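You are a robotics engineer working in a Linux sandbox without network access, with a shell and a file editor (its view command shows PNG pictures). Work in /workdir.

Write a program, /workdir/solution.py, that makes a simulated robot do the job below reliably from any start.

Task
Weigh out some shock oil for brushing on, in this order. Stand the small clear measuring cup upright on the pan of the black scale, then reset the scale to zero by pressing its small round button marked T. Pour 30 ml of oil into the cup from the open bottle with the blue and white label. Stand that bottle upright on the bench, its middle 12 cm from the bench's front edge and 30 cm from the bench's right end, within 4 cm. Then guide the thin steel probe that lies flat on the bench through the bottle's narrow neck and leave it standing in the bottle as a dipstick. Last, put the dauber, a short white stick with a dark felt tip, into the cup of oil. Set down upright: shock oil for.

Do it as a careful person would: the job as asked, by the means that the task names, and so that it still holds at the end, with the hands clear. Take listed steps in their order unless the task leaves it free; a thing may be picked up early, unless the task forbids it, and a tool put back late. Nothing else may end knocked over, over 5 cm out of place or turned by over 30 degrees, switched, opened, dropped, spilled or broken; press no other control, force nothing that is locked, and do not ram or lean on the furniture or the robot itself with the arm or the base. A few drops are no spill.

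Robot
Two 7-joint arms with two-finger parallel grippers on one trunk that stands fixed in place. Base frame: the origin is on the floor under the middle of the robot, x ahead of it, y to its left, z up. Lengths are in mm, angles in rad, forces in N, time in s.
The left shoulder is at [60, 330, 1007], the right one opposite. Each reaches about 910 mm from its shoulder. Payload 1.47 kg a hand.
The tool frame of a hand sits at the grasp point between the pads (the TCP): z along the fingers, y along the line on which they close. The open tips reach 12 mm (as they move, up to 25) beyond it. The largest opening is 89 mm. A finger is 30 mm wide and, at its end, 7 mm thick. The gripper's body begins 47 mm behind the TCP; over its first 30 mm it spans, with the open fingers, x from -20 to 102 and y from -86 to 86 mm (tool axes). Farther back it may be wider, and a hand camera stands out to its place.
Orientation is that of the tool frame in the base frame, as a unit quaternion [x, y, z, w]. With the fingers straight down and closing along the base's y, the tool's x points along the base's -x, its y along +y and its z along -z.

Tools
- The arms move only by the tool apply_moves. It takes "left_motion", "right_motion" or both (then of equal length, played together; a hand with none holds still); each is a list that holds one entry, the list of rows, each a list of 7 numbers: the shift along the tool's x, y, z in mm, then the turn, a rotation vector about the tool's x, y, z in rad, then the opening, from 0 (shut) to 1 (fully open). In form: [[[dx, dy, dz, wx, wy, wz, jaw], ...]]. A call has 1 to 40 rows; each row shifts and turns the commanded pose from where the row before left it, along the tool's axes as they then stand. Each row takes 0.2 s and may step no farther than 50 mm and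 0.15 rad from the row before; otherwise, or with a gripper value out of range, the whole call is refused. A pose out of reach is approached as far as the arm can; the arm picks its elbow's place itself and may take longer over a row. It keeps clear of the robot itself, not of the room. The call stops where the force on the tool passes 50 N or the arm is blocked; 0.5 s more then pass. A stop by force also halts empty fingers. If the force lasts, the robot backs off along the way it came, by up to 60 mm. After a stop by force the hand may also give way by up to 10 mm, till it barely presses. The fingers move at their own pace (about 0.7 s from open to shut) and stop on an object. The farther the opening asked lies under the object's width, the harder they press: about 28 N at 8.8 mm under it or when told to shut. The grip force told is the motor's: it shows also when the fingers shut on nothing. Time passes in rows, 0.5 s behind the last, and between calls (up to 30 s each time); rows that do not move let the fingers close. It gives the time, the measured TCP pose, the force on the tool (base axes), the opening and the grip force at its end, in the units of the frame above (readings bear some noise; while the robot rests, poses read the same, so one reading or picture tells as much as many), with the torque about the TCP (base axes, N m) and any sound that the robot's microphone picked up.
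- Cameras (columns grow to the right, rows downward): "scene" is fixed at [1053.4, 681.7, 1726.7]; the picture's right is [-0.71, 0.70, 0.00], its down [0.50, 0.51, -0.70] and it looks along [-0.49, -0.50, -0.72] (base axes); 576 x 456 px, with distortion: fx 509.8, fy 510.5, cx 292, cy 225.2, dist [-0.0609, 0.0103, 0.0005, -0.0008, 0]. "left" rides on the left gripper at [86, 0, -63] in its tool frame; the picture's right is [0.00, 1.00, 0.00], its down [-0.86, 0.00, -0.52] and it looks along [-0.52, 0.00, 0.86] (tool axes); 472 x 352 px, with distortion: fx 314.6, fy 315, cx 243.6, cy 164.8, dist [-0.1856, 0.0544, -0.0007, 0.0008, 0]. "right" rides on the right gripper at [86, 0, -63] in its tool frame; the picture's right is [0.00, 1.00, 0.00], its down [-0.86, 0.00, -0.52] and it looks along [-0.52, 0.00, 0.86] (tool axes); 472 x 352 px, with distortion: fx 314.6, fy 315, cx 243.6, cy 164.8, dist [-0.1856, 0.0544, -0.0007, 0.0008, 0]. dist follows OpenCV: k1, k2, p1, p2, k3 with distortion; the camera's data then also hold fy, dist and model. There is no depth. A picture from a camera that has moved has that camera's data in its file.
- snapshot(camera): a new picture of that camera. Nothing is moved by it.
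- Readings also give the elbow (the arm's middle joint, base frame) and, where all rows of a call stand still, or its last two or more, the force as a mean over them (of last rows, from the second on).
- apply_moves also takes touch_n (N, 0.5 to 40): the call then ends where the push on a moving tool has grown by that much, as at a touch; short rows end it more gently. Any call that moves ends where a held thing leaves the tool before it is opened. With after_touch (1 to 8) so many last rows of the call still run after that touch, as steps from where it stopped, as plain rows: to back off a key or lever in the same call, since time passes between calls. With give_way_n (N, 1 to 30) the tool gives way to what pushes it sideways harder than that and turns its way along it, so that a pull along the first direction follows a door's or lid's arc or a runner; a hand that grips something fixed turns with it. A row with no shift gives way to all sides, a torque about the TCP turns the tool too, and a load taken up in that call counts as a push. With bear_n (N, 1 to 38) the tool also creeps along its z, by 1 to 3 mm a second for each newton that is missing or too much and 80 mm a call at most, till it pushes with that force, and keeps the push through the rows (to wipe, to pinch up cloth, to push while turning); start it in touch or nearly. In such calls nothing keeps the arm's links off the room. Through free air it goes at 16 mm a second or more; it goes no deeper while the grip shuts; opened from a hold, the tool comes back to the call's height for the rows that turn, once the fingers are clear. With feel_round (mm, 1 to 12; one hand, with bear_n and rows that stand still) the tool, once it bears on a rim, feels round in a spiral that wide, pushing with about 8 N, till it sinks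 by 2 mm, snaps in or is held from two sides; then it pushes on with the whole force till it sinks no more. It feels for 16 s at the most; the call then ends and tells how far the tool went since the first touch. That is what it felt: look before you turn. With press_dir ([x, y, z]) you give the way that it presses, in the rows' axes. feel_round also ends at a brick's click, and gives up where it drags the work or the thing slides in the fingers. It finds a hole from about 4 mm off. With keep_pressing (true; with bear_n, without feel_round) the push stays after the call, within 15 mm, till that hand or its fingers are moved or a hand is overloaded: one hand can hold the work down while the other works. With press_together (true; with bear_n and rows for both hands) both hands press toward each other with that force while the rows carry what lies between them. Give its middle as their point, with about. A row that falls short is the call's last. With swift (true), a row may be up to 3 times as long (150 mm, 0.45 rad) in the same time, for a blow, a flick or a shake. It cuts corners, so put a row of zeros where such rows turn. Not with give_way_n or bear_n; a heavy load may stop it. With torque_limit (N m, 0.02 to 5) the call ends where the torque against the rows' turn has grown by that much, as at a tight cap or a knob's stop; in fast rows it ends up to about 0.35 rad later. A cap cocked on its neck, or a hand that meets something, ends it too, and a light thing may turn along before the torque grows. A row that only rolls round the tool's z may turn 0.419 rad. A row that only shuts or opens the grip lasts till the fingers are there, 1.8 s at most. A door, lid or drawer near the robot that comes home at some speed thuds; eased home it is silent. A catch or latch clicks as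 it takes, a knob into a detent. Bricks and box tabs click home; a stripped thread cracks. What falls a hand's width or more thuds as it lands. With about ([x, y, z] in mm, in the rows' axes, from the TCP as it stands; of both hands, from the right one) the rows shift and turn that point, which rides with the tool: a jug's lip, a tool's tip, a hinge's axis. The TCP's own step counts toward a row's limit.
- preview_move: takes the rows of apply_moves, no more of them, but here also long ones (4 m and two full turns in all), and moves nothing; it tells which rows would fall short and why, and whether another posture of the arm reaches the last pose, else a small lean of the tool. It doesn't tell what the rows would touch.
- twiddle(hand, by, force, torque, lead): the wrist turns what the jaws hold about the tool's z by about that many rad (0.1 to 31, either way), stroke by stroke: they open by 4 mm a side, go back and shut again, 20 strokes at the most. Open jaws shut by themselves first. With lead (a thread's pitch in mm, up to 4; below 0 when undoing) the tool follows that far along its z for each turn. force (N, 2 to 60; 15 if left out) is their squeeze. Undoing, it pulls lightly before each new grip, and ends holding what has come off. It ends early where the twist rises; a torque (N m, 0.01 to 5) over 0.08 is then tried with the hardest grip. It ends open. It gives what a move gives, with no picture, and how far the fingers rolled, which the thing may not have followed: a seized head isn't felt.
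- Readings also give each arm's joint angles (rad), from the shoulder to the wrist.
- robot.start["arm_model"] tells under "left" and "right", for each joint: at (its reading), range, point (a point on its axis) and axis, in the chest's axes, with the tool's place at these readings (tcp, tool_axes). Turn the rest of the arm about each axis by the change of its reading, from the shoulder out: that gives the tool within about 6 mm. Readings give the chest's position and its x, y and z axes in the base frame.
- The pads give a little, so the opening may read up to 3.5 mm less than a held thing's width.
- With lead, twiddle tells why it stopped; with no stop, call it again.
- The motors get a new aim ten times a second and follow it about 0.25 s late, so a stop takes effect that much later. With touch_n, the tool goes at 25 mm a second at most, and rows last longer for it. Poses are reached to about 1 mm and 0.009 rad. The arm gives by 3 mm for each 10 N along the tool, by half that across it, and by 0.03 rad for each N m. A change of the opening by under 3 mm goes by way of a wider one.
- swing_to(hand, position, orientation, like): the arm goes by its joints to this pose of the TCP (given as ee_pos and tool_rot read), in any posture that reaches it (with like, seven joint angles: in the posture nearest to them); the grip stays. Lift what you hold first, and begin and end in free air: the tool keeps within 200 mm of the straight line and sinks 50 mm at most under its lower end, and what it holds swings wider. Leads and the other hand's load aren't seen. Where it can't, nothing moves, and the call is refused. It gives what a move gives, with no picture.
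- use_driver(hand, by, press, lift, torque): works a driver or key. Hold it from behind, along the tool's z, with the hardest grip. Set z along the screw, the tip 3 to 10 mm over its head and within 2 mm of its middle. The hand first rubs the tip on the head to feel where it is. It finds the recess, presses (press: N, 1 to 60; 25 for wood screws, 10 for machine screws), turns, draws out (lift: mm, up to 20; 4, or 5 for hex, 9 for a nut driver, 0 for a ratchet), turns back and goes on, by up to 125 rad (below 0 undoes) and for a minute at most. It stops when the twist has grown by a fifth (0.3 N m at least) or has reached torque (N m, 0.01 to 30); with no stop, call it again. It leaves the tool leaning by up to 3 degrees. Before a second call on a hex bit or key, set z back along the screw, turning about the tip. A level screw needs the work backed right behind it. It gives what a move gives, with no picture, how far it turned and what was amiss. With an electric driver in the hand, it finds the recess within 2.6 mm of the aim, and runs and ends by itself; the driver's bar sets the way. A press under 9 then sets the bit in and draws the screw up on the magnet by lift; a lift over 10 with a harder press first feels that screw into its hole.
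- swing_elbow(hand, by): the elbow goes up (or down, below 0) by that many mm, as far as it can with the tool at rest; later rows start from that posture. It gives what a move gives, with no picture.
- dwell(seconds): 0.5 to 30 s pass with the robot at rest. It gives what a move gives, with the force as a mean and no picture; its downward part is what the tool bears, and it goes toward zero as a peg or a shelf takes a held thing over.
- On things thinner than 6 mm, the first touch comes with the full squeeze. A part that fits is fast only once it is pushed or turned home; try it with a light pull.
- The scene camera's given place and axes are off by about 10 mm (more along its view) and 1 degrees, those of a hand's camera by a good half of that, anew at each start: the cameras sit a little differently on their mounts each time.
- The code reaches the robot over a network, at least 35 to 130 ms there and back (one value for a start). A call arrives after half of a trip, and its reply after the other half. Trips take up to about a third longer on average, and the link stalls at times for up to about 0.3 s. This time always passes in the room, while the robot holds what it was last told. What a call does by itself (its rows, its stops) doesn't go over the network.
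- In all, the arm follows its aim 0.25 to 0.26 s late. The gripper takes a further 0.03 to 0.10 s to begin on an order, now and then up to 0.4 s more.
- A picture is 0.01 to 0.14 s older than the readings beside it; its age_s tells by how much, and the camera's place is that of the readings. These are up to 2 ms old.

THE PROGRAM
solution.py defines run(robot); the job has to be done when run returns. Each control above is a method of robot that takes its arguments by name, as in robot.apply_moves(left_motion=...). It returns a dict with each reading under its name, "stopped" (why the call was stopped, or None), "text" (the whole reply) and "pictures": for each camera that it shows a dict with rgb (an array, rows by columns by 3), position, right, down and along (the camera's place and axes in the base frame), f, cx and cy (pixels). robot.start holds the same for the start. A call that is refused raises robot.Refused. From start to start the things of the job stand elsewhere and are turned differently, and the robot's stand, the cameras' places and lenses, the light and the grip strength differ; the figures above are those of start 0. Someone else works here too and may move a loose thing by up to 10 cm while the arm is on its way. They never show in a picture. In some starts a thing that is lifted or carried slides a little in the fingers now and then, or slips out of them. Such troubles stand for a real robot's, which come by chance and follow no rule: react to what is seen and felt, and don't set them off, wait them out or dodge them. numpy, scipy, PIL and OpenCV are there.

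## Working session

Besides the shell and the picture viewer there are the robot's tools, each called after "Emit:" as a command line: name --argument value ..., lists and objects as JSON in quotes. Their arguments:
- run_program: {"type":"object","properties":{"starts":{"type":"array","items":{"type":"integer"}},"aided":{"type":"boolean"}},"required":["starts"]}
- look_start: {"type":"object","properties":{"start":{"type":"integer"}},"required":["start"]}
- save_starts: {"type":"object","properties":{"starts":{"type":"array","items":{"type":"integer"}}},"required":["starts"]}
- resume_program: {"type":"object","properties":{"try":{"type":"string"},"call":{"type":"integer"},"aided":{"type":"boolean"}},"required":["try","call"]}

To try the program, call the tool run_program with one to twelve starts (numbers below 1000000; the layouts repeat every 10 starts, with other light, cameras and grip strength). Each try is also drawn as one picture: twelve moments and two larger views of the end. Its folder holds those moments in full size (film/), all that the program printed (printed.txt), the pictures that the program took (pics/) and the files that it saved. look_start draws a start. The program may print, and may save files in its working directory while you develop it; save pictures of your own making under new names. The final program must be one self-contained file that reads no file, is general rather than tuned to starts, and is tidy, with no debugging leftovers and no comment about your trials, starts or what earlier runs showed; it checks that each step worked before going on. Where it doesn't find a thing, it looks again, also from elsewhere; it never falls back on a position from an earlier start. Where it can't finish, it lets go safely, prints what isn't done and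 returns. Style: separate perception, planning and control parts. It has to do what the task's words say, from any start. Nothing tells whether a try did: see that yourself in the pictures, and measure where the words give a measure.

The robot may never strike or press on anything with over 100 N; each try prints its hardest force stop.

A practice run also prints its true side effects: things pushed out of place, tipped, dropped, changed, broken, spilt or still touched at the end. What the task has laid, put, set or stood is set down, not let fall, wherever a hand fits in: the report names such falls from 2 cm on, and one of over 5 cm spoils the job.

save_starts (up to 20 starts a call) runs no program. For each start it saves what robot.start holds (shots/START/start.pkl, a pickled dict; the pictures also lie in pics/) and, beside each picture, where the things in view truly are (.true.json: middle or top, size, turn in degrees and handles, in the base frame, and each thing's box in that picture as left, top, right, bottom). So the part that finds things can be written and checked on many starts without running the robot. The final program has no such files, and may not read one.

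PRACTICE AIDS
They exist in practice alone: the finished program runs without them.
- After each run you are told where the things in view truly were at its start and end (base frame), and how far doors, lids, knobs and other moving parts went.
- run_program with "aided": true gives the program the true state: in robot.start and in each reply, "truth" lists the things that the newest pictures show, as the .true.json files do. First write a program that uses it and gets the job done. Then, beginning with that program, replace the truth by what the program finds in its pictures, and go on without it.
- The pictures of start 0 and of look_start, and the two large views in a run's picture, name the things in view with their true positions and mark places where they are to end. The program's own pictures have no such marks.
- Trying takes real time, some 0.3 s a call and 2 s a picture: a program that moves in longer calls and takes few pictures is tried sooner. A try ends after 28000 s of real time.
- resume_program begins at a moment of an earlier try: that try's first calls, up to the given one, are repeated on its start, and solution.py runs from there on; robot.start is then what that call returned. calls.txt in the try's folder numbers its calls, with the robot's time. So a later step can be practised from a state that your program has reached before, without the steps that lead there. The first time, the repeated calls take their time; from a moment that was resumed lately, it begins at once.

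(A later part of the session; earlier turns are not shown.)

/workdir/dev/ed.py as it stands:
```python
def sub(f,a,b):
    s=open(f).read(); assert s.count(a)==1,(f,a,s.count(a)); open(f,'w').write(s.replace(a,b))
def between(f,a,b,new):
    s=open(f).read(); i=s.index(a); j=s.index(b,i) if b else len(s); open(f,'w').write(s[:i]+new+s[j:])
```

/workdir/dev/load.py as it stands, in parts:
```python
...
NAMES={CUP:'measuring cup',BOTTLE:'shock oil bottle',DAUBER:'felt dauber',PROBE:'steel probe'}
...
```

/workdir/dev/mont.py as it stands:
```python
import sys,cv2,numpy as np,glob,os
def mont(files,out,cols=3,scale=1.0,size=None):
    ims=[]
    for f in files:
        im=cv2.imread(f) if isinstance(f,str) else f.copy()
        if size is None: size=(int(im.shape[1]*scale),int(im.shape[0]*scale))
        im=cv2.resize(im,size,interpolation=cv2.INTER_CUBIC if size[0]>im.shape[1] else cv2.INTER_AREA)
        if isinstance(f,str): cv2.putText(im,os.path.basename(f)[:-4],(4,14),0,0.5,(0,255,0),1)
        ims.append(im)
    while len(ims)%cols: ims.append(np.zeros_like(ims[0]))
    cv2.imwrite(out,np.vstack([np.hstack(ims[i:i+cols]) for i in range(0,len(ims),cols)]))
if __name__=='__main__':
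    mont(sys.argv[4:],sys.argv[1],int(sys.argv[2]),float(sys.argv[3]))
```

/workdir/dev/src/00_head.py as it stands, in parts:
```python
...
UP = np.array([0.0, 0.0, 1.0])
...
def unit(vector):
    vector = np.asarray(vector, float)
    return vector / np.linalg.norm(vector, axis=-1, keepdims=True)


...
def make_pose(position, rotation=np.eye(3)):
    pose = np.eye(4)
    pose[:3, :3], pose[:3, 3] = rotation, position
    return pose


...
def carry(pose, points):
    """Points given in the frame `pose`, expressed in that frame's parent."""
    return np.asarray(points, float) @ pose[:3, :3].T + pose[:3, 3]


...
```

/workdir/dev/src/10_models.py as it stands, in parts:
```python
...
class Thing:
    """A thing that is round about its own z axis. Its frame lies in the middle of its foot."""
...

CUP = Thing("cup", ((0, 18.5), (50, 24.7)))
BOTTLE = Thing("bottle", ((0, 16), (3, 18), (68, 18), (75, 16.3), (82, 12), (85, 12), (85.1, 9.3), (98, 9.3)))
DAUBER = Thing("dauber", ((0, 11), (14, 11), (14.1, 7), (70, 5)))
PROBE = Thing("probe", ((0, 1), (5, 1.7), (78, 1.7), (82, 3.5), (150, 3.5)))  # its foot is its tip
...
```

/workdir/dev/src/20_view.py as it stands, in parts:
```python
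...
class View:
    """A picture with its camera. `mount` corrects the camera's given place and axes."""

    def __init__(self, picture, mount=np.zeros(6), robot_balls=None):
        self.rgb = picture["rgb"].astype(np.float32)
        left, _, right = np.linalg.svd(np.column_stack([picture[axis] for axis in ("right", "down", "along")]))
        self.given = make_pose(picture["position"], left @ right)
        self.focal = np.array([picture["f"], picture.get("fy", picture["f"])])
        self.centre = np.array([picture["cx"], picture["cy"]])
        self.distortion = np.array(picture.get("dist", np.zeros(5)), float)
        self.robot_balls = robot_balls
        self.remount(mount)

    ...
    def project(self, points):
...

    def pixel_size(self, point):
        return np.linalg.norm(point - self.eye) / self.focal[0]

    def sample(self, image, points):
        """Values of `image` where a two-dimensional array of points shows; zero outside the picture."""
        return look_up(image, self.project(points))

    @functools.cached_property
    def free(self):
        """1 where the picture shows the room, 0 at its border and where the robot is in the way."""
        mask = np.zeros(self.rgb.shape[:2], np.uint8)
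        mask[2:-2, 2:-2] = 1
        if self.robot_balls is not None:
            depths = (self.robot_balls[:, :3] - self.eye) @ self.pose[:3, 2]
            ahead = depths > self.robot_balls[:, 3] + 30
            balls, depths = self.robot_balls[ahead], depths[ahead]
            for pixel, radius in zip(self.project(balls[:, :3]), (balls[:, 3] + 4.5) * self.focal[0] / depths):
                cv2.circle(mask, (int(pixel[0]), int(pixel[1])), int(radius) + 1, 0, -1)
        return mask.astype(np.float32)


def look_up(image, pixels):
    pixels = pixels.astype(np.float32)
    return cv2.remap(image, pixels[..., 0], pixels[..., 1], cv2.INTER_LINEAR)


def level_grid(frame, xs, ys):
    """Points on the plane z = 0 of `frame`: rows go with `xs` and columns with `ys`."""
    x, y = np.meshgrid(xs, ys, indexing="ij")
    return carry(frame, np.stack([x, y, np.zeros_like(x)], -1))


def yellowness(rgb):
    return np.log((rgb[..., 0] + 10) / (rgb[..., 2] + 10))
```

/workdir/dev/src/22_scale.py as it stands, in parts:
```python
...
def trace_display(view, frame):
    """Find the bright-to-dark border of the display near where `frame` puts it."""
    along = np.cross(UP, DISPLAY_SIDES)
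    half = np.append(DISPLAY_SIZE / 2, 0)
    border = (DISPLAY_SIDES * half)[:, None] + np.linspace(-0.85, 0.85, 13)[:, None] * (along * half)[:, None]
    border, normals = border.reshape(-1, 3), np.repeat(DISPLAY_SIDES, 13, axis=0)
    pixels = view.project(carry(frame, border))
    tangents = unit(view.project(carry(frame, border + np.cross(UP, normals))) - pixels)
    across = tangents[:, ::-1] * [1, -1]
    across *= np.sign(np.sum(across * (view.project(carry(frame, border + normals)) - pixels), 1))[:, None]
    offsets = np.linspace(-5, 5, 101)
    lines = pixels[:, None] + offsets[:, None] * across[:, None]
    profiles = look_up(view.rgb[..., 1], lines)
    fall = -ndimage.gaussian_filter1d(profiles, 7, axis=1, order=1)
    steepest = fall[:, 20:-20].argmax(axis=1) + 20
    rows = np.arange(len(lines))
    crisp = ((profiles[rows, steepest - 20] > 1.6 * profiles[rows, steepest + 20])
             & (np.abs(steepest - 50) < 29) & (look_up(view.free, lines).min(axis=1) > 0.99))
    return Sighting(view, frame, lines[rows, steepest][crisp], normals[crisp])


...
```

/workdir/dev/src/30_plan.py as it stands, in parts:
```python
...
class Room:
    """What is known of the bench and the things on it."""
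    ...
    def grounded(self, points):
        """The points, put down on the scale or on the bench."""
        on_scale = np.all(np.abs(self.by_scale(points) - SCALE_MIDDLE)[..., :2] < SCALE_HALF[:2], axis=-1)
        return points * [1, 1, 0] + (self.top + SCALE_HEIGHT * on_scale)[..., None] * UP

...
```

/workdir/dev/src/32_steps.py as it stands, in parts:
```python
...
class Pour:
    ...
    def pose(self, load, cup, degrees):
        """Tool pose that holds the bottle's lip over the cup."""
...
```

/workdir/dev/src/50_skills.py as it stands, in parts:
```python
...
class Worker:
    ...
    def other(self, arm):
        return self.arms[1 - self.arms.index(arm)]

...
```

View /workdir/tmp/m.png

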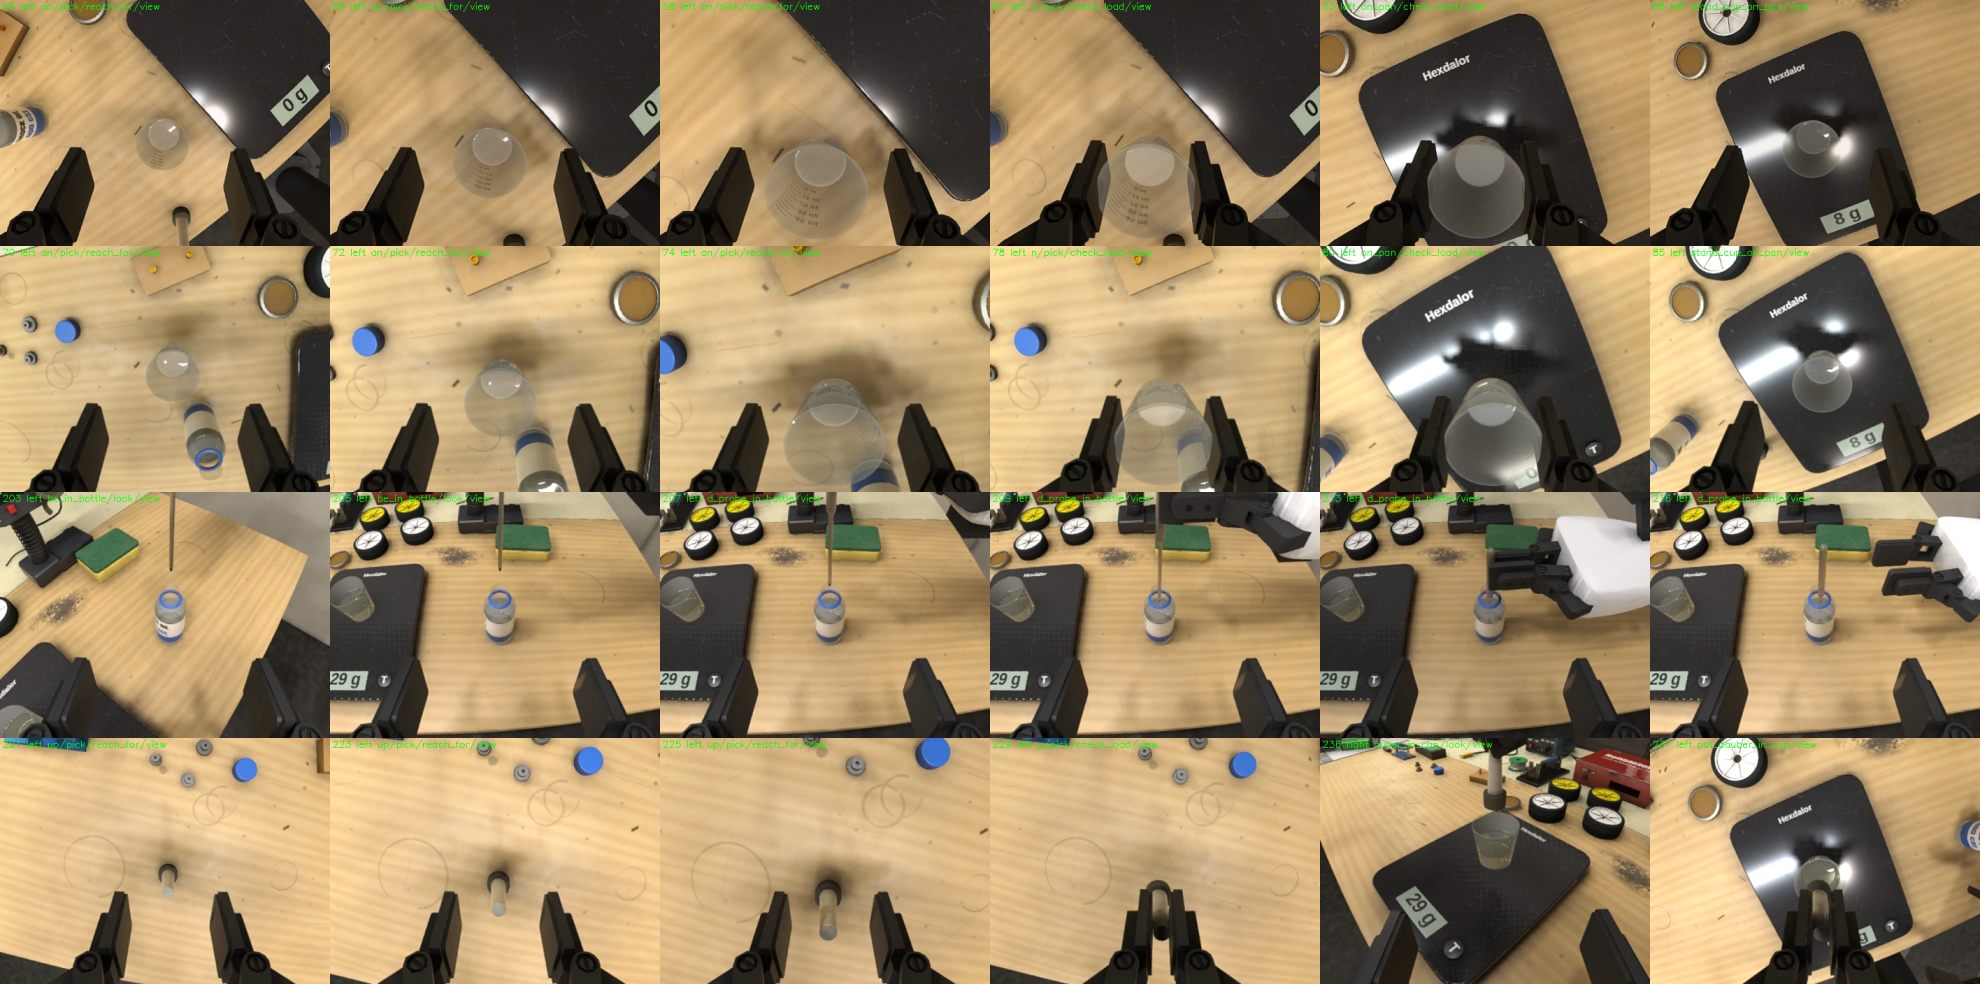

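```bash
cd /workdir/dev; python - <<'E'
from ed import *
between('src/20_view.py','''    @functools.cached_property
    def free(self):''','def look_up','''    @functools.cached_property
    def tones(self):
        """For each pixel its yellowness, its log brightness, and how far the camera sees there."""
        smooth = cv2.GaussianBlur(self.rgb, (0, 0), 0.7)
        sight = np.zeros(self.rgb.shape[:2], np.float32)
        sight[2:-2, 2:-2] = 5000
        depths = self.depth(self.robot_balls[:, :3])
        for i in np.argsort(-depths):
            radius = max(self.robot_balls[i, 3] + 2, 4.5)
            if depths[i] > radius + 20:
                column, row = self.project(self.robot_balls[i, :3]).astype(int).tolist()
                cv2.circle(sight, (column, row), int(radius * self.focal[0] / depths[i]) + 1, depths[i], -1)
        return np.dstack([yellowness(smooth), np.log(smooth[..., 1] + 10), sight])

    def depth(self, points):
        return (points - self.eye) @ self.pose[:3, 2]

    def shows(self, points):
        """True where a two-dimensional array of points is in the picture and not behind the robot."""
        depths = self.depth(points)
        return (depths > 15) & (self.sample(self.tones, points)[..., 2] > depths)


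''')
sub('src/20_view.py','robot_balls=None):','robot_balls=np.zeros((0, 4))):')
sub('src/22_scale.py',"(look_up(view.free, lines).min(axis=1) > 0.99))","view.shows(carry(frame, border + 3 * normals)[None])[0])")
E
cat > src/25_things.py <<'E'

# ======================================================================================
# Perception: cup, bottle, dauber and probe
# ======================================================================================

@dataclass(frozen=True)
class Part:
    """A length of a thing whose outline shows in pictures."""
    low: float
    high: float
    tint: float           # by how much it is typically less yellow than what is round it, or 0
    shade: float          # by how much it is typically brighter, below 0 darker, or 0
    sleeve: bool = False  # only its near side shows
    sides: int = 5        # points on each side of the outline
    rounds: int = 16      # points on each end

    def contrast(self, inside, outside):
        """From -1 to 1: how well the tones on both sides of the outline suit this part."""
        change = inside - outside
        signs = [change[..., i] / typical for i, typical in enumerate((-self.tint, self.shade)) if typical]
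        best = np.max(signs, axis=0)
        return best / (1 + np.abs(best))


PARTS = {
    CUP: (Part(0, 50, 0.08, 0.25, sides=7, rounds=28),),
    BOTTLE: (Part(82, 85, 0.3, 0, sides=0, rounds=24), Part(11, 24, 0.3, 0, sleeve=True, sides=2),
             Part(27, 56, 0.1, 0.3, rounds=0)),
    DAUBER: (Part(0, 14, 0, -0.3, sides=2), Part(20, 70, 0.1, 0.3, sides=8, rounds=8)),
    PROBE: (Part(0, 76, 0.12, -0.2, sides=14, rounds=4), Part(84, 150, 0.12, -0.2, sides=12, rounds=4)),
}


def outline(thing, part, eyes):
    """For each eye, in the thing's frame: points, outward directions there, and which are on the outline."""
    eyes = eyes[:, None]
    low_radius, high_radius = thing.radius([part.low, part.high])
    slope = (high_radius - low_radius) / (part.high - part.low)
    aside, towards = np.hypot(eyes[..., 0], eyes[..., 1]), np.arctan2(eyes[..., 1], eyes[..., 0])
    cosine = (low_radius + slope * (eyes[..., 2] - part.low)) / aside
    grazing = np.arccos(np.clip(cosine, -1, 1))

    def on_wall(angles, heights):
        radial = np.stack([np.cos(angles), np.sin(angles), np.zeros_like(angles)], -1)
        heights = np.reshape(heights, (-1, 1))
        return radial * (low_radius + slope * (heights - part.low)) + heights * UP, radial

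    heights = part.low + (np.arange(part.sides) + 0.5) / max(part.sides, 1) * (part.high - part.low)
    points, radial = on_wall(towards + grazing * np.repeat([-1, 1], part.sides), np.tile(heights, 2))
    pieces = [(points, radial, np.broadcast_to(np.abs(cosine) < 1, points.shape[:2]))]
    angles = np.linspace(-np.pi, np.pi, part.rounds, endpoint=False)
    near = np.abs(angles) < grazing
    for height, way in ((part.low, -1), (part.high, 1)) if part.rounds else ():
        points, radial = on_wall(towards + angles, height)
        outward = unit(np.cross(np.cross(UP, radial), eyes - points))
        outward *= np.sign(np.sum(outward * (way * UP + radial * (not part.sleeve)), -1, keepdims=True))
        pieces.append((points, outward, near if part.sleeve else near != (way * (eyes[..., 2] - height) > 0)))
    return [np.concatenate(each, axis=1) for each in zip(*pieces)]


def match(thing, poses, views, slack):
    """How well each pose explains the views, forgiving `slack` mm: the summed contrast and the points seen, by part."""
    totals, counts = np.zeros((2, len(poses), len(PARTS[thing])))
    for view in views:
        near = np.flatnonzero(view.covers(poses[:, :3, 3] + thing.height / 2 * poses[:, :3, 2], thing.height))
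        for some in np.array_split(near, len(near) // 2000 + 1) if len(near) else ():
            axes, feet = poses[some, :3, :3].transpose(0, 2, 1), poses[some, None, :3, 3]
            eyes = np.sum(axes * (view.eye - feet), -1)
            for i, part in enumerate(PARTS[thing]):
                points, outward, shown = outline(thing, part, eyes)
                points, outward = points @ axes + feet, outward @ axes
                depths = view.depth(points)
                step = np.maximum(slack, 1.2 * depths / view.focal[0])[..., None]
                thickness = thing.radius(part.low) if thing is not BOTTLE or i else 1.4
                inside = view.sample(view.tones, points - np.minimum(step, thickness) * outward)
                outside = view.sample(view.tones, points + step * outward)
                shown = shown & (depths > 15) & (np.minimum(inside[..., 2], outside[..., 2]) > depths)
                totals[some, i] += np.sum(part.contrast(inside, outside) * shown, axis=1)
                counts[some, i] += shown.sum(axis=1)
    return totals, counts


def likeness(thing, poses, views, slack=0.0):
    """From -1 to 1 for each pose; the few points of a hardly seen outline count for little."""
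    totals, counts = match(thing, poses, views, slack)
    return totals.sum(axis=1) / (counts.sum(axis=1) + 12)


def refine(rate, values, steps, rounds):
    """Search ever finer grids round `values` for the highest rating."""
    offsets = np.array(list(itertools.product((0, -1, 1, -2, 2), repeat=len(values))))
    for i in range(rounds):
        trials = values + offsets * steps / 2 ** i
        ratings = rate(trials, 1 / 2 ** i)
        values = trials[np.argmax(ratings)]
    return values, ratings.max()


def standing(room, places):
    poses = np.tile(np.eye(4), (len(places), 1, 1))
    poses[:, :2, 3] = places
    poses[:, :3, 3] = room.grounded(poses[:, :3, 3])
    return poses


def peaks(ratings, places, count, apart):
    """The indices of the `count` best places that lie `apart` from each other."""
    ratings, chosen = ratings.copy(), []
    for _ in range(count):
        chosen.append(np.argmax(ratings))
        ratings[np.linalg.norm(places[:, :2] - places[chosen[-1], :2], axis=1) < apart] = -np.inf
    return chosen


def search_standing(thing, views, room, places, count=4):
    """The best upright poses near `places`, which lie on a 4 mm grid, each with its likeness."""
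    ratings = likeness(thing, standing(room, places), views, 3.0)
    found = []
    for i in peaks(ratings, places, count, 12):
        place, rating = refine(lambda trials, share: likeness(thing, standing(room, trials), views, 1.5 * share),
                               places[i], 1.5, 3)
        found.append((rating, standing(room, [place])[0]))
    return sorted(found, key=lambda entry: -entry[0])
E
python - <<'E'
from ed import *
sub('src/20_view.py','''    def shows(self, points):''','''    def covers(self, points, margin):
        """True for the points that lie within about `margin` of the camera's field."""
        local = (points - self.eye) @ self.pose[:3, :3]
        return np.all(np.abs(local[:, :2]) < 1.15 * local[:, 2:] * self.centre / self.focal + margin, axis=1)

    def shows(self, points):''')
E
cat > pd.py <<'E'
from load import *
RUNS=[os.path.basename(f)[:-4] for f in sorted(glob.glob('/workdir/dev/data/*.pkl'))]
def data(run): return pickle.load(open(f'/workdir/dev/data/{run}.pkl','rb'))
def V(d): return View(d['pic'],d['mount'],d['balls'].astype(float))
def room_of(d):
    r=Room(d['info']['scale']); b=d['truth']['bench front']['top']; r.bench=make_pose([b[0]-125,b[1]-600,r.top]); return r
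def tpos(d,T): return np.array(d['truth'][NAMES[T]]['centre'])
def surveys(D):
    out=[]; cur=[]
    for d in D:
        if 'survey' in d['st']:
            cur.append(d)
            if len(cur)==3: out.append(cur); cur=[]
    return out
def draw(v,T,pose,im,z=1):
    for part in PARTS[T]:
        p,o,s=outline(T,part,carry(np.linalg.inv(pose),v.eye)[None]); P=carry(pose,p[0]); sh=v.shows(P[None])[0]
        for q,a in zip(v.project(P[s[0]]),sh[s[0]]): cv2.circle(im,(int((q[0]+.5)*z),int((q[1]+.5)*z)),1,(0,0,255) if a else (0,255,255),-1)
E
cat > t_s1.py <<'E'
from pd import *
for run in RUNS:
    for S in surveys(data(run))[:1]:
        views=[V(d) for d in S]; room=room_of(S[0]); out=[run]
        places=level_grid(room.scale,np.arange(-50,280,4.),np.arange(-480,640,4.)).reshape(-1,3)[:,:2]
        for T in (BOTTLE,DAUBER,CUP):
            t=time.time(); F=search_standing(T,views,room,places,8); tp=tpos(S[-1],T)[:2]
            e=[np.linalg.norm(p[:2,3]-tp) for r,p in F]
            good=[(r,p) for (r,p),x in zip(F,e) if x<8]; bad=[(r,p) for (r,p),x in zip(F,e) if x>=8]
            out.append(f"{T.name} "+(f"{good[0][0]:.2f} {good[0][1][:2,3]-tp}" if good else 'MISS')+f" | {bad[0][0]:.2f} {(bad[0][1][:2,3]-room.scale[:2,3]).round()} {time.time()-t:.1f}s")
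        print(*out,sep='  ')
E
python t_s1.py
```

```text
11.2  bottle 0.47 [0.88 0.4 ] | 0.27 [228. 521.] 4.1s  dauber 0.46 [0.63 0.4 ] | 0.40 [273. -63.] 2.1s  cup 0.36 [ 3.  -2.1] | 0.47 [214. 180.] 2.7s
11.6  bottle 0.50 [-1.28  0.4 ] | 0.28 [229. 522.] 3.8s  dauber 0.45 [-1.13  0.56] | 0.37 [278. -39.] 2.2s  cup 0.38 [ 1.11 -1.06] | 0.45 [256.  37.] 2.3s
12.16  bottle 0.50 [ 0.42 -0.3 ] | 0.28 [232. 581.] 3.3s  dauber 0.47 [ 0.23 -0.19] | 0.36 [275. -63.] 1.9s  cup 0.37 [ 2.23 -1.94] | 0.49 [256.  36.] 2.2s
12.3  bottle 0.51 [-0.92 -0.23] | 0.27 [225. 519.] 3.4s  dauber 0.46 [-0.58 -0.69] | 0.39 [275. -65.] 2.2s  cup 0.43 [ 3.35 -0.88] | 0.45 [254.  37.] 2.5s
12.4  bottle 0.47 [0.86 0.73] | 0.25 [228. 585.] 3.5s  dauber 0.37 [-0.22  0.9 ] | 0.36 [276. -63.] 1.8s  cup 0.39 [ 2.15 -0.2 ] | 0.43 [102. 215.] 2.1s
12.5  bottle 0.48 [1.28 0.01] | 0.23 [234. 587.] 3.5s  dauber 0.49 [1.13 0.66] | 0.34 [274. -61.] 2.3s  cup 0.41 [ 3.42 -1.83] | 0.47 [213. 181.] 2.4s
12.7  bottle 0.47 [0.11 0.43] | 0.27 [233. 589.] 3.6s  dauber 0.44 [0.35 0.31] | 0.36 [274. -60.] 2.4s  cup 0.43 [ 2.86 -1.33] | 0.46 [255.  40.] 2.7s
12.8  bottle 0.50 [-0.2   0.47] | 0.27 [232. 587.] 4.2s  dauber 0.46 [-0.85  0.83] | 0.35 [276. -63.] 2.4s  cup 0.41 [ 1.74 -1.09] | 0.43 [202. 240.] 2.7s
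8  bottle 0.48 [ 0.61 -1.02] | 0.28 [232. 587.] 3.8s  dauber 0.43 [ 0.61 -0.7 ] | 0.39 [275. -65.] 2.3s  cup 0.40 [ 4.86 -2.11] | 0.47 [255.  36.] 2.4s
9.0  bottle 0.48 [-0.14 -0.66] | 0.27 [232. 587.] 3.5s  dauber 0.43 [ 0.26 -0.71] | 0.39 [274. -65.] 1.8s  cup 0.39 [ 3.48 -2.51] | 0.46 [256.  35.] 2.6s
9.1  bottle 0.47 [-0.38 -0.23] | 0.27 [230. 584.] 3.2s  dauber 0.43 [-0.9  -0.31] | 0.37 [275. -62.] 2.2s  cup 0.32 [ 0.83 -1.56] | 0.45 [256.  38.] 2.8s
```

```bash
cd /workdir/dev; cat > t_s2.py <<'E'
from pd import *
ims=[]
def crop(d,T,pose,half=42,z=None):
    v=V(d); c=v.project(carry(pose,T.height/2*UP)); h=int(max(half,T.height*0.62)/v.pixel_size(pose[:3,3])); z=150/h
    im=cv2.resize(d['pic']['rgb'][...,::-1],None,fx=z,fy=z,interpolation=cv2.INTER_CUBIC); draw(v,T,pose,im,z)
    return cv2.getRectSubPix(im,(300,300),(float(c[0]*z),float(c[1]*z)))
if __name__=='__main__':
  for run in ('8','12.3','12.5','12.7','11.6','12.4'):
    S=surveys(data(run))[0]; room=room_of(S[0])
    for T in (CUP,BOTTLE,DAUBER):
        pose=standing(room,[tpos(S[-1],T)[:2]])[0]
        d=min(S,key=lambda d:np.linalg.norm(V(d).project(pose[:3,3])-[240,140])); ims.append(crop(d,T,pose))
  mont(ims,'../tmp/m.png',6)
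E
python t_s2.py
```

```text
(no output)
```

View /workdir/tmp/m.png

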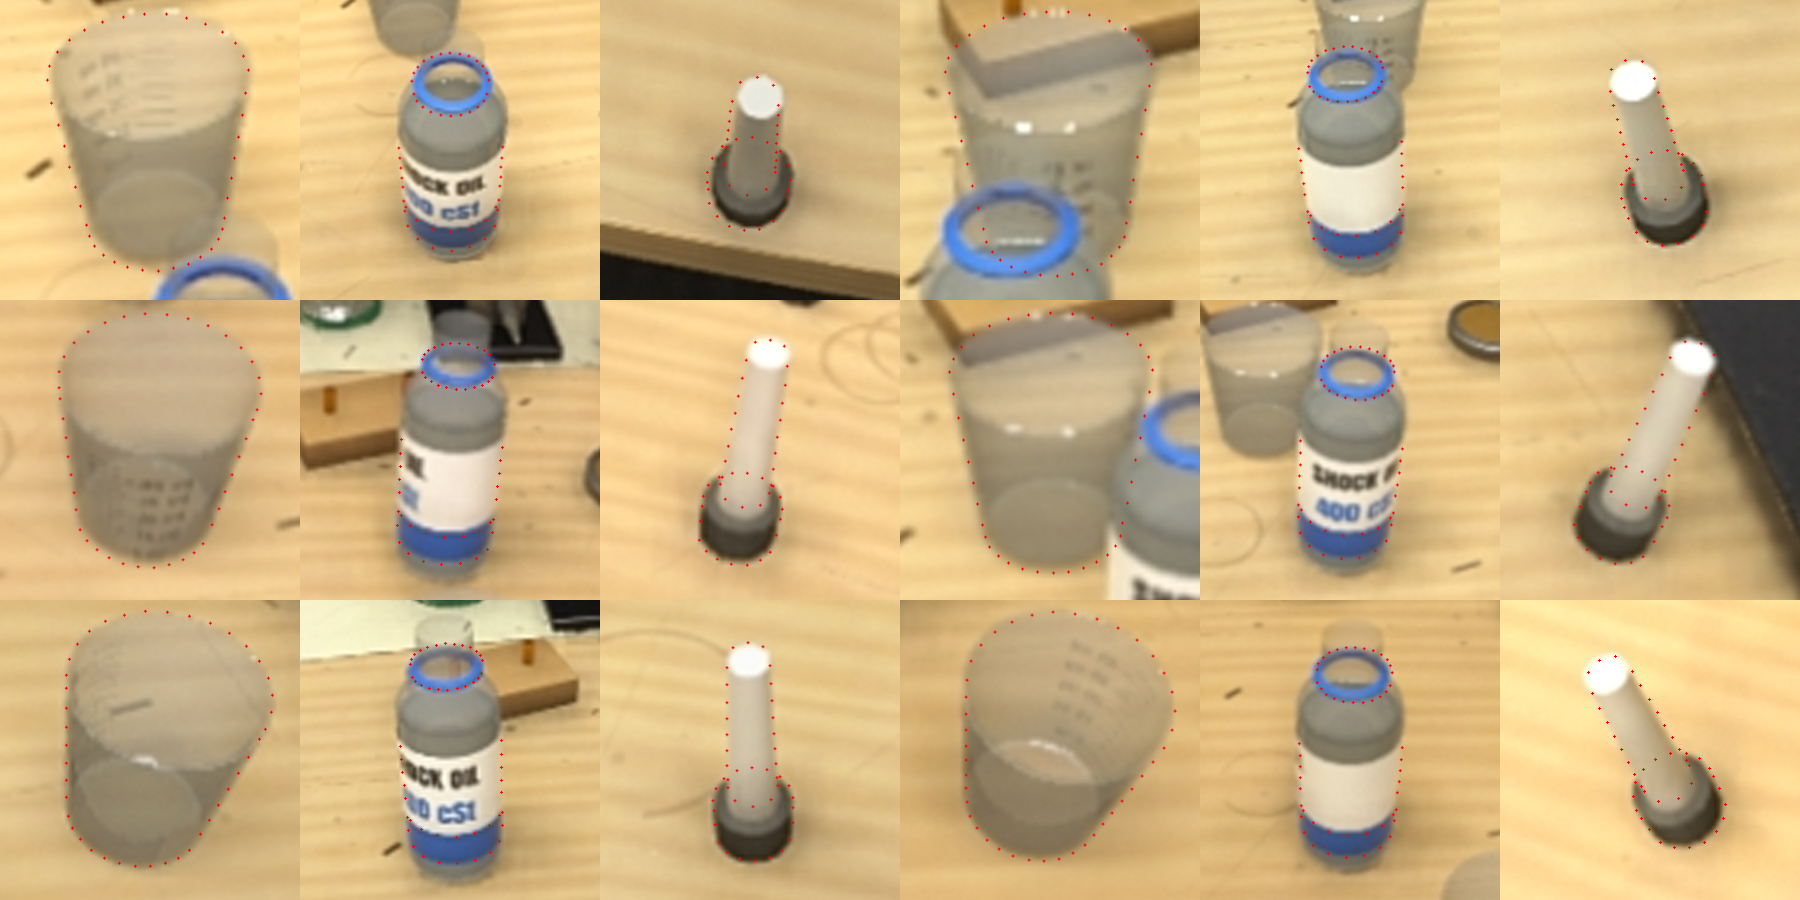

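```bash
cd /workdir/dev; cat > t_s3.py <<'E'
from pd import *
items={T:[] for T in (CUP,BOTTLE,DAUBER)}
for run in RUNS:
    for d in data(run):
        for T in items:
            if T.name in d['info']['things'] or 'survey' in d['st']:
                if any(T.name==l[0] for l in d['info']['load'].values()): continue
                if not (('survey' in d['st']) or ('reach_for' in d['st']) or (T is CUP and ('reset' in d['st'] or 'pour' in d['st']))): continue
                v=V(d); room=room_of(d); pose=standing(room,[tpos(d,T)[:2]])[0]
                if v.shows(carry(pose,[[0,0,0],[0,0,T.height]])[None]).all() and np.linalg.norm(v.eye-pose[:3,3])<(300 if T is CUP else 250): items[T].append((v,pose,d['st']))
print({T.name:len(x) for T,x in items.items()})
def scan(T,mk,vals,sel):
    out=[]
    for a in vals:
        th,parts=mk(a); PARTS[th]=parts
        out.append(np.mean([likeness(th,p[None],[v])[0] for v,p,st in sel]))
    print(dict(zip(np.round(vals,1).tolist(),np.round(out,3).tolist())))
wood=[x for x in items[CUP] if x[1][2,3]<870][::2]; pan=[x for x in items[CUP] if x[1][2,3]>870][::5]
for sel in (wood,pan):
    print(len(sel))
    scan(CUP,lambda a:(Thing('c',((0,a),(50,24.7))),(Part(0,50,0.08,0.25,sides=7,rounds=28),)),np.arange(16,19.1,.5),sel)
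    scan(CUP,lambda a:(Thing('c',((0,17.3),(50,a))),(Part(0,50,0.08,0.25,sides=7,rounds=28),)),np.arange(23,25.6,.4),sel)
    scan(CUP,lambda a:(Thing('c',((a,17.5),(50,24.5))),(Part(a,50,0.08,0.25,sides=7,rounds=28),)),np.arange(0,5,1.),sel)
    scan(CUP,lambda a:(Thing('c',((0,17.3),(a,24.5))),(Part(0,a,0.08,0.25,sides=7,rounds=28),)),np.arange(48,52,.5),sel)
    for h in (1,2,3,4): scan(CUP,lambda a:(Thing('c',((0,a),(5,a))),(Part(h-.1,h,0,0.1,sides=0,rounds=28),)),np.arange(14,18,.5),sel)
sel=items[BOTTLE][::2]
for lo,hi in ((81,84),(82,85),(82,84),(83,85),(81,86),(80,84)): print(lo,hi,end=''); scan(BOTTLE,lambda a:(Thing('c',((0,a),(100,a))),(Part(lo,hi,0.3,0,sides=0,rounds=28),)),np.arange(11,13.1,.4),sel)
sel=items[DAUBER][::2]
for lo,hi in ((0,12),(0,14),(1,13),(1,15),(2,14)): print(lo,hi,end=''); scan(BOTTLE,lambda a:(Thing('c',((0,a),(100,a))),(Part(lo,hi,0,-.3,sides=2,rounds=28),)),np.arange(9.5,12.1,.5),sel)
E
python t_s3.py
```

```text
{'cup': 94, 'bottle': 28, 'dauber': 18}
16
{16.0: 0.254, 16.5: 0.26, 17.0: 0.28, 17.5: 0.305, 18.0: 0.326, 18.5: 0.346, 19.0: 0.361}
{23.0: 0.084, 23.4: 0.124, 23.8: 0.171, 24.2: 0.23, 24.6: 0.283, 25.0: 0.317, 25.4: 0.312}
{0.0: 0.282, 1.0: 0.274, 2.0: 0.266, 3.0: 0.257, 4.0: 0.25}
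{48.0: 0.237, 48.5: 0.245, 49.0: 0.254, 49.5: 0.264, 50.0: 0.271, 50.5: 0.275, 51.0: 0.274, 51.5: 0.271}
{14.0: -0.02, 14.5: -0.032, 15.0: -0.052, 15.5: -0.063, 16.0: -0.028, 16.5: 0.064, 17.0: 0.165, 17.5: 0.246}
{14.0: -0.027, 14.5: -0.039, 15.0: -0.053, 15.5: -0.043, 16.0: 0.021, 16.5: 0.11, 17.0: 0.193, 17.5: 0.251}
{14.0: -0.034, 14.5: -0.045, 15.0: -0.042, 15.5: 0.001, 16.0: 0.074, 16.5: 0.148, 17.0: 0.207, 17.5: 0.238}
{14.0: -0.04, 14.5: -0.04, 15.0: -0.008, 15.5: 0.052, 16.0: 0.12, 16.5: 0.174, 17.0: 0.205, 17.5: 0.209}
13
{16.0: 0.276, 16.5: 0.288, 17.0: 0.307, 17.5: 0.319, 18.0: 0.323, 18.5: 0.33, 19.0: 0.337}
{23.0: 0.176, 23.4: 0.196, 23.8: 0.235, 24.2: 0.276, 24.6: 0.314, 25.0: 0.313, 25.4: 0.276}
{0.0: 0.314, 1.0: 0.306, 2.0: 0.292, 3.0: 0.277, 4.0: 0.268}
{48.0: 0.222, 48.5: 0.243, 49.0: 0.266, 49.5: 0.296, 50.0: 0.31, 50.5: 0.3, 51.0: 0.279, 51.5: 0.256}
{14.0: -0.03, 14.5: -0.039, 15.0: -0.046, 15.5: -0.036, 16.0: -0.008, 16.5: 0.042, 17.0: 0.137, 17.5: 0.243}
{14.0: -0.023, 14.5: -0.033, 15.0: -0.036, 15.5: -0.02, 16.0: 0.015, 16.5: 0.08, 17.0: 0.151, 17.5: 0.225}
{14.0: 0.002, 14.5: -0.012, 15.0: -0.008, 15.5: -0.001, 16.0: 0.028, 16.5: 0.077, 17.0: 0.139, 17.5: 0.186}
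{14.0: 0.015, 14.5: 0.007, 15.0: 0.013, 15.5: 0.014, 16.0: 0.032, 16.5: 0.069, 17.0: 0.111, 17.5: 0.139}
81 84{11.0: 0.193, 11.4: 0.267, 11.8: 0.327, 12.2: 0.352, 12.6: 0.334, 13.0: 0.285}
82 85{11.0: 0.204, 11.4: 0.278, 11.8: 0.335, 12.2: 0.354, 12.6: 0.33, 13.0: 0.274}
82 84{11.0: 0.169, 11.4: 0.25, 11.8: 0.32, 12.2: 0.357, 12.6: 0.349, 13.0: 0.305}
83 85{11.0: 0.179, 11.4: 0.257, 11.8: 0.322, 12.2: 0.351, 12.6: 0.338, 13.0: 0.291}
81 86{11.0: 0.25, 11.4: 0.307, 11.8: 0.337, 12.2: 0.329, 12.6: 0.284, 13.0: 0.221}
80 84{11.0: 0.213, 11.4: 0.278, 11.8: 0.325, 12.2: 0.339, 12.6: 0.315, 13.0: 0.266}
0 12{9.5: 0.039, 10.0: 0.194, 10.5: 0.304, 11.0: 0.341, 11.5: 0.322, 12.0: 0.265}
0 14{9.5: 0.068, 10.0: 0.215, 10.5: 0.31, 11.0: 0.333, 11.5: 0.304, 12.0: 0.246}
1 13{9.5: 0.029, 10.0: 0.175, 10.5: 0.291, 11.0: 0.334, 11.5: 0.316, 12.0: 0.263}
1 15{9.5: 0.056, 10.0: 0.191, 10.5: 0.29, 11.0: 0.321, 11.5: 0.297, 12.0: 0.245}
2 14{9.5: 0.026, 10.0: 0.155, 10.5: 0.268, 11.0: 0.32, 11.5: 0.307, 12.0: 0.259}
```

```bash
cd /workdir/dev; python - <<'E'
from ed import *
f='src/25_things.py'
sub(f,'''    sleeve: bool = False  # only its near side shows
''','''    kind: str = "solid"   # of a "sleeve" only the near side shows; of a "clear" part both ends show all round
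''')
sub(f,'''        outward *= np.sign(np.sum(outward * (way * UP + radial * (not part.sleeve)), -1, keepdims=True))
        pieces.append((points, outward, near if part.sleeve else near != (way * (eyes[..., 2] - height) > 0)))
''','''        outward *= np.sign(np.sum(outward * (way * UP if part.kind == "sleeve" else radial), -1, keepdims=True))
        shown = {"solid": near != (way * (eyes[..., 2] - height) > 0), "sleeve": near, "clear": near | True}
        pieces.append((points, outward, shown[part.kind]))
''')
sub(f,"sleeve=True,","kind=\"sleeve\",")
sub(f,"Part(0, 50, 0.08, 0.25, sides=7, rounds=28)","Part(0, 50, 0.08, 0.2, kind=\"clear\", sides=7, rounds=24)")
sub(f,"Part(0, 14, 0, -0.3, sides=2)","Part(0, 12.5, 0, -0.3, sides=2)")
sub('src/10_models.py',"((0, 18.5), (50, 24.7))","((0, 18.5), (50, 25))")
E
cat > t_s4.py <<'E'
from pd import *
import collections,sys
def cases(T,runs=RUNS):
    for run in runs:
        for d in data(run):
            if any(T.name==l[0] for l in d['info']['load'].values()) or NAMES[T] not in d['seen']: continue
            v=V(d); room=room_of(d); pose=standing(room,[tpos(d,T)[:2]])[0]
            if v.shows(carry(pose,[[0,0,T.height*.3],[0,0,T.height*.8]])[None]).all() and np.linalg.norm(v.eye-pose[:3,3])<430: yield d,v,room,pose
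def key(d,T): 
    s=d['st'].split('/'); return ('survey' if 'survey' in s else s[0][:11]+'/'+s[-2][:9]*(len(s)>2))+' '+d['cam'][0]
def evalu(T,C):
    rng=np.random.default_rng(0); R=collections.defaultdict(list)
    for d,v,room,pose in C:
        g=np.arange(-16,17,4.); places=pose[:2,3]+rng.uniform(-4,4,2)+np.array(list(itertools.product(g,g)))
        r,p=search_standing(T,[v],room,places,3)[0]; e=p[:2,3]-pose[:2,3]; a=unit((pose[:3,3]-v.eye)[:2])
        R[key(d,T)].append([e@a,e@[-a[1],a[0]],r,np.linalg.norm(e),d['i'],float(d['run'])])
    for k,x in sorted(R.items()):
        x=np.array(x); w=x[x[:,3].argmax()]; print(f"{T.name:7}{k:26} n{len(x):3} along {x[:,0].mean():5.1f}±{x[:,0].std():.1f} side {x[:,1].mean():5.1f}±{x[:,1].std():.1f} max {w[3]:4.1f} ({w[5]:g} {w[4]:g} {w[2]:.2f}) like {x[:,2].min():.2f} {np.median(x[:,2]):.2f}")
if __name__=='__main__':
    for T in (CUP,BOTTLE,DAUBER):
        if len(sys.argv)<2 or T.name in sys.argv: evalu(T,list(cases(T)))
E
python t_s4.py
```

```text
cup    pour_oil/ l                n 39 along  -0.5±0.6 side   0.0±1.0 max  2.6 (12.4 162 0.20) like 0.20 0.40
cup    pour_oil/ r                n 33 along  -1.1±1.2 side   0.9±0.7 max  3.5 (12.8 168 0.41) like 0.36 0.43
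cup    pour_oil/check_loa l       n  5 along   0.6±0.6 side  -0.1±0.5 max  1.9 (12.7 110 0.39) like 0.32 0.36
cup    pour_oil/look r            n 10 along  -0.5±1.2 side   0.9±0.7 max  2.5 (12.16 105 0.41) like 0.41 0.45
cup    pour_oil/reach_for l       n  4 along   0.9±0.4 side   0.3±0.6 max  1.6 (12.7 105 0.40) like 0.40 0.45
cup    put_dauber_/ l             n  9 along  -1.0±0.9 side  -0.4±0.4 max  2.2 (12.4 242 0.39) like 0.37 0.40
cup    put_dauber_/ r             n 10 along  -1.6±0.6 side   1.3±0.4 max  2.6 (12.4 251 0.45) like 0.41 0.44
cup    put_dauber_/check_loa l    n  1 along  -0.1±0.0 side   0.4±0.0 max  0.4 (12.7 248 0.42) like 0.42 0.42
cup    put_dauber_/look r         n  5 along  -0.8±0.6 side   1.3±0.7 max  2.6 (12.4 241 0.42) like 0.41 0.42
cup    put_dauber_/reach_for l    n  2 along   0.1±0.2 side   0.4±0.0 max  0.5 (12.7 243 0.39) like 0.39 0.43
cup    reset_scale/look r         n 10 along  -0.5±1.3 side   0.5±0.8 max  2.3 (8 88 0.44) like 0.40 0.43
cup    stand_bottl/reach_for l    n  1 along   0.7±0.0 side  -1.1±0.0 max  1.4 (9 207 0.47) like 0.47 0.47
cup    stand_cup_o/ l             n 10 along  -0.4±0.8 side  -0.1±0.3 max  1.6 (12.4 76 0.47) like 0.34 0.48
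cup    stand_cup_o/reach_for l    n 32 along  -0.3±0.7 side   0.0±0.6 max  1.9 (12.4 66 0.44) like 0.37 0.45
cup    stand_probe/ l             n 16 along   0.6±0.5 side  -0.1±0.4 max  1.5 (11.2 207 0.41) like 0.38 0.40
cup    stand_probe/look l         n  4 along   0.7±0.2 side  -0.2±0.3 max  1.1 (12.5 205 0.40) like 0.39 0.40
cup    survey l                   n 21 along   1.2±1.4 side  -0.6±0.9 max  3.4 (8 51 0.35) like 0.29 0.35
bottle pour_oil/reach_for l       n 36 along  -0.3±0.8 side  -0.1±0.8 max  1.8 (11.6 119 0.43) like 0.35 0.41
bottle stand_bottl/ l             n  9 along  -0.5±0.7 side  -0.0±0.6 max  1.9 (11.6 211 0.45) like 0.42 0.44
bottle stand_bottl/reach_for l    n  3 along  -0.1±0.1 side  -0.3±0.2 max  0.5 (9 211 0.45) like 0.36 0.41
bottle stand_cup_o/check_loa l    n  3 along   0.2±0.4 side  -0.7±0.7 max  1.7 (12.4 69 0.32) like 0.31 0.32
bottle stand_cup_o/reach_for l    n 11 along  -0.0±0.5 side  -0.4±0.5 max  1.3 (12.4 64 0.33) like 0.32 0.34
bottle stand_probe/ l             n 20 along   0.2±0.9 side   0.4±0.7 max  1.7 (11.2 207 0.44) like 0.42 0.44
bottle stand_probe/look l         n 12 along   0.0±1.0 side   0.3±0.8 max  3.3 (12.8 208 0.48) like 0.45 0.46
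bottle stand_probe/reach_for r    n 11 along  -0.7±0.8 side   1.5±1.1 max  2.9 (12.5 189 0.42) like 0.39 0.44
bottle survey l                   n 23 along  -0.3±0.7 side  -0.2±0.5 max  2.1 (11.6 113 0.45) like 0.36 0.45
bottle survey r                   n  5 along  -1.4±0.3 side   1.2±0.7 max  2.6 (12.16 258 0.40) like 0.40 0.43
dauber pour_oil/ l                n  1 along  -0.3±0.0 side  -0.5±0.0 max  0.6 (12.7 170 0.32) like 0.32 0.32
dauber pour_oil/ r                n  5 along  -1.3±0.3 side   3.8±0.1 max  4.2 (12.7 147 0.31) like 0.31 0.33
dauber pour_oil/check_loa l       n  1 along   0.3±0.0 side   0.6±0.0 max  0.7 (12.7 110 0.31) like 0.31 0.31
dauber pour_oil/look r            n  1 along  -0.9±0.0 side   2.9±0.0 max  3.0 (12.7 113 0.37) like 0.37 0.37
dauber put_dauber_/ l             n  5 along   2.1±0.4 side  -0.6±0.4 max  2.9 (12.8 247 0.31) like 0.25 0.27
dauber put_dauber_/ r             n  5 along   1.2±9.0 side  -0.3±5.1 max 19.1 (12.4 251 0.16) like 0.13 0.16
dauber put_dauber_/reach_for l    n 21 along  -0.7±0.5 side  -0.2±0.5 max  1.6 (12.4 233 0.32) like 0.23 0.33
dauber reset_scale/look r         n  2 along  -1.1±0.4 side   2.6±0.3 max  3.3 (12.8 78 0.33) like 0.33 0.35
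dauber stand_cup_o/reach_for l    n  1 along   0.9±0.0 side  -0.9±0.0 max  1.2 (12.8 54 0.35) like 0.35 0.35
dauber survey l                   n 37 along   0.4±0.6 side   0.1±0.6 max  2.1 (12.5 47 0.44) like 0.37 0.41
```

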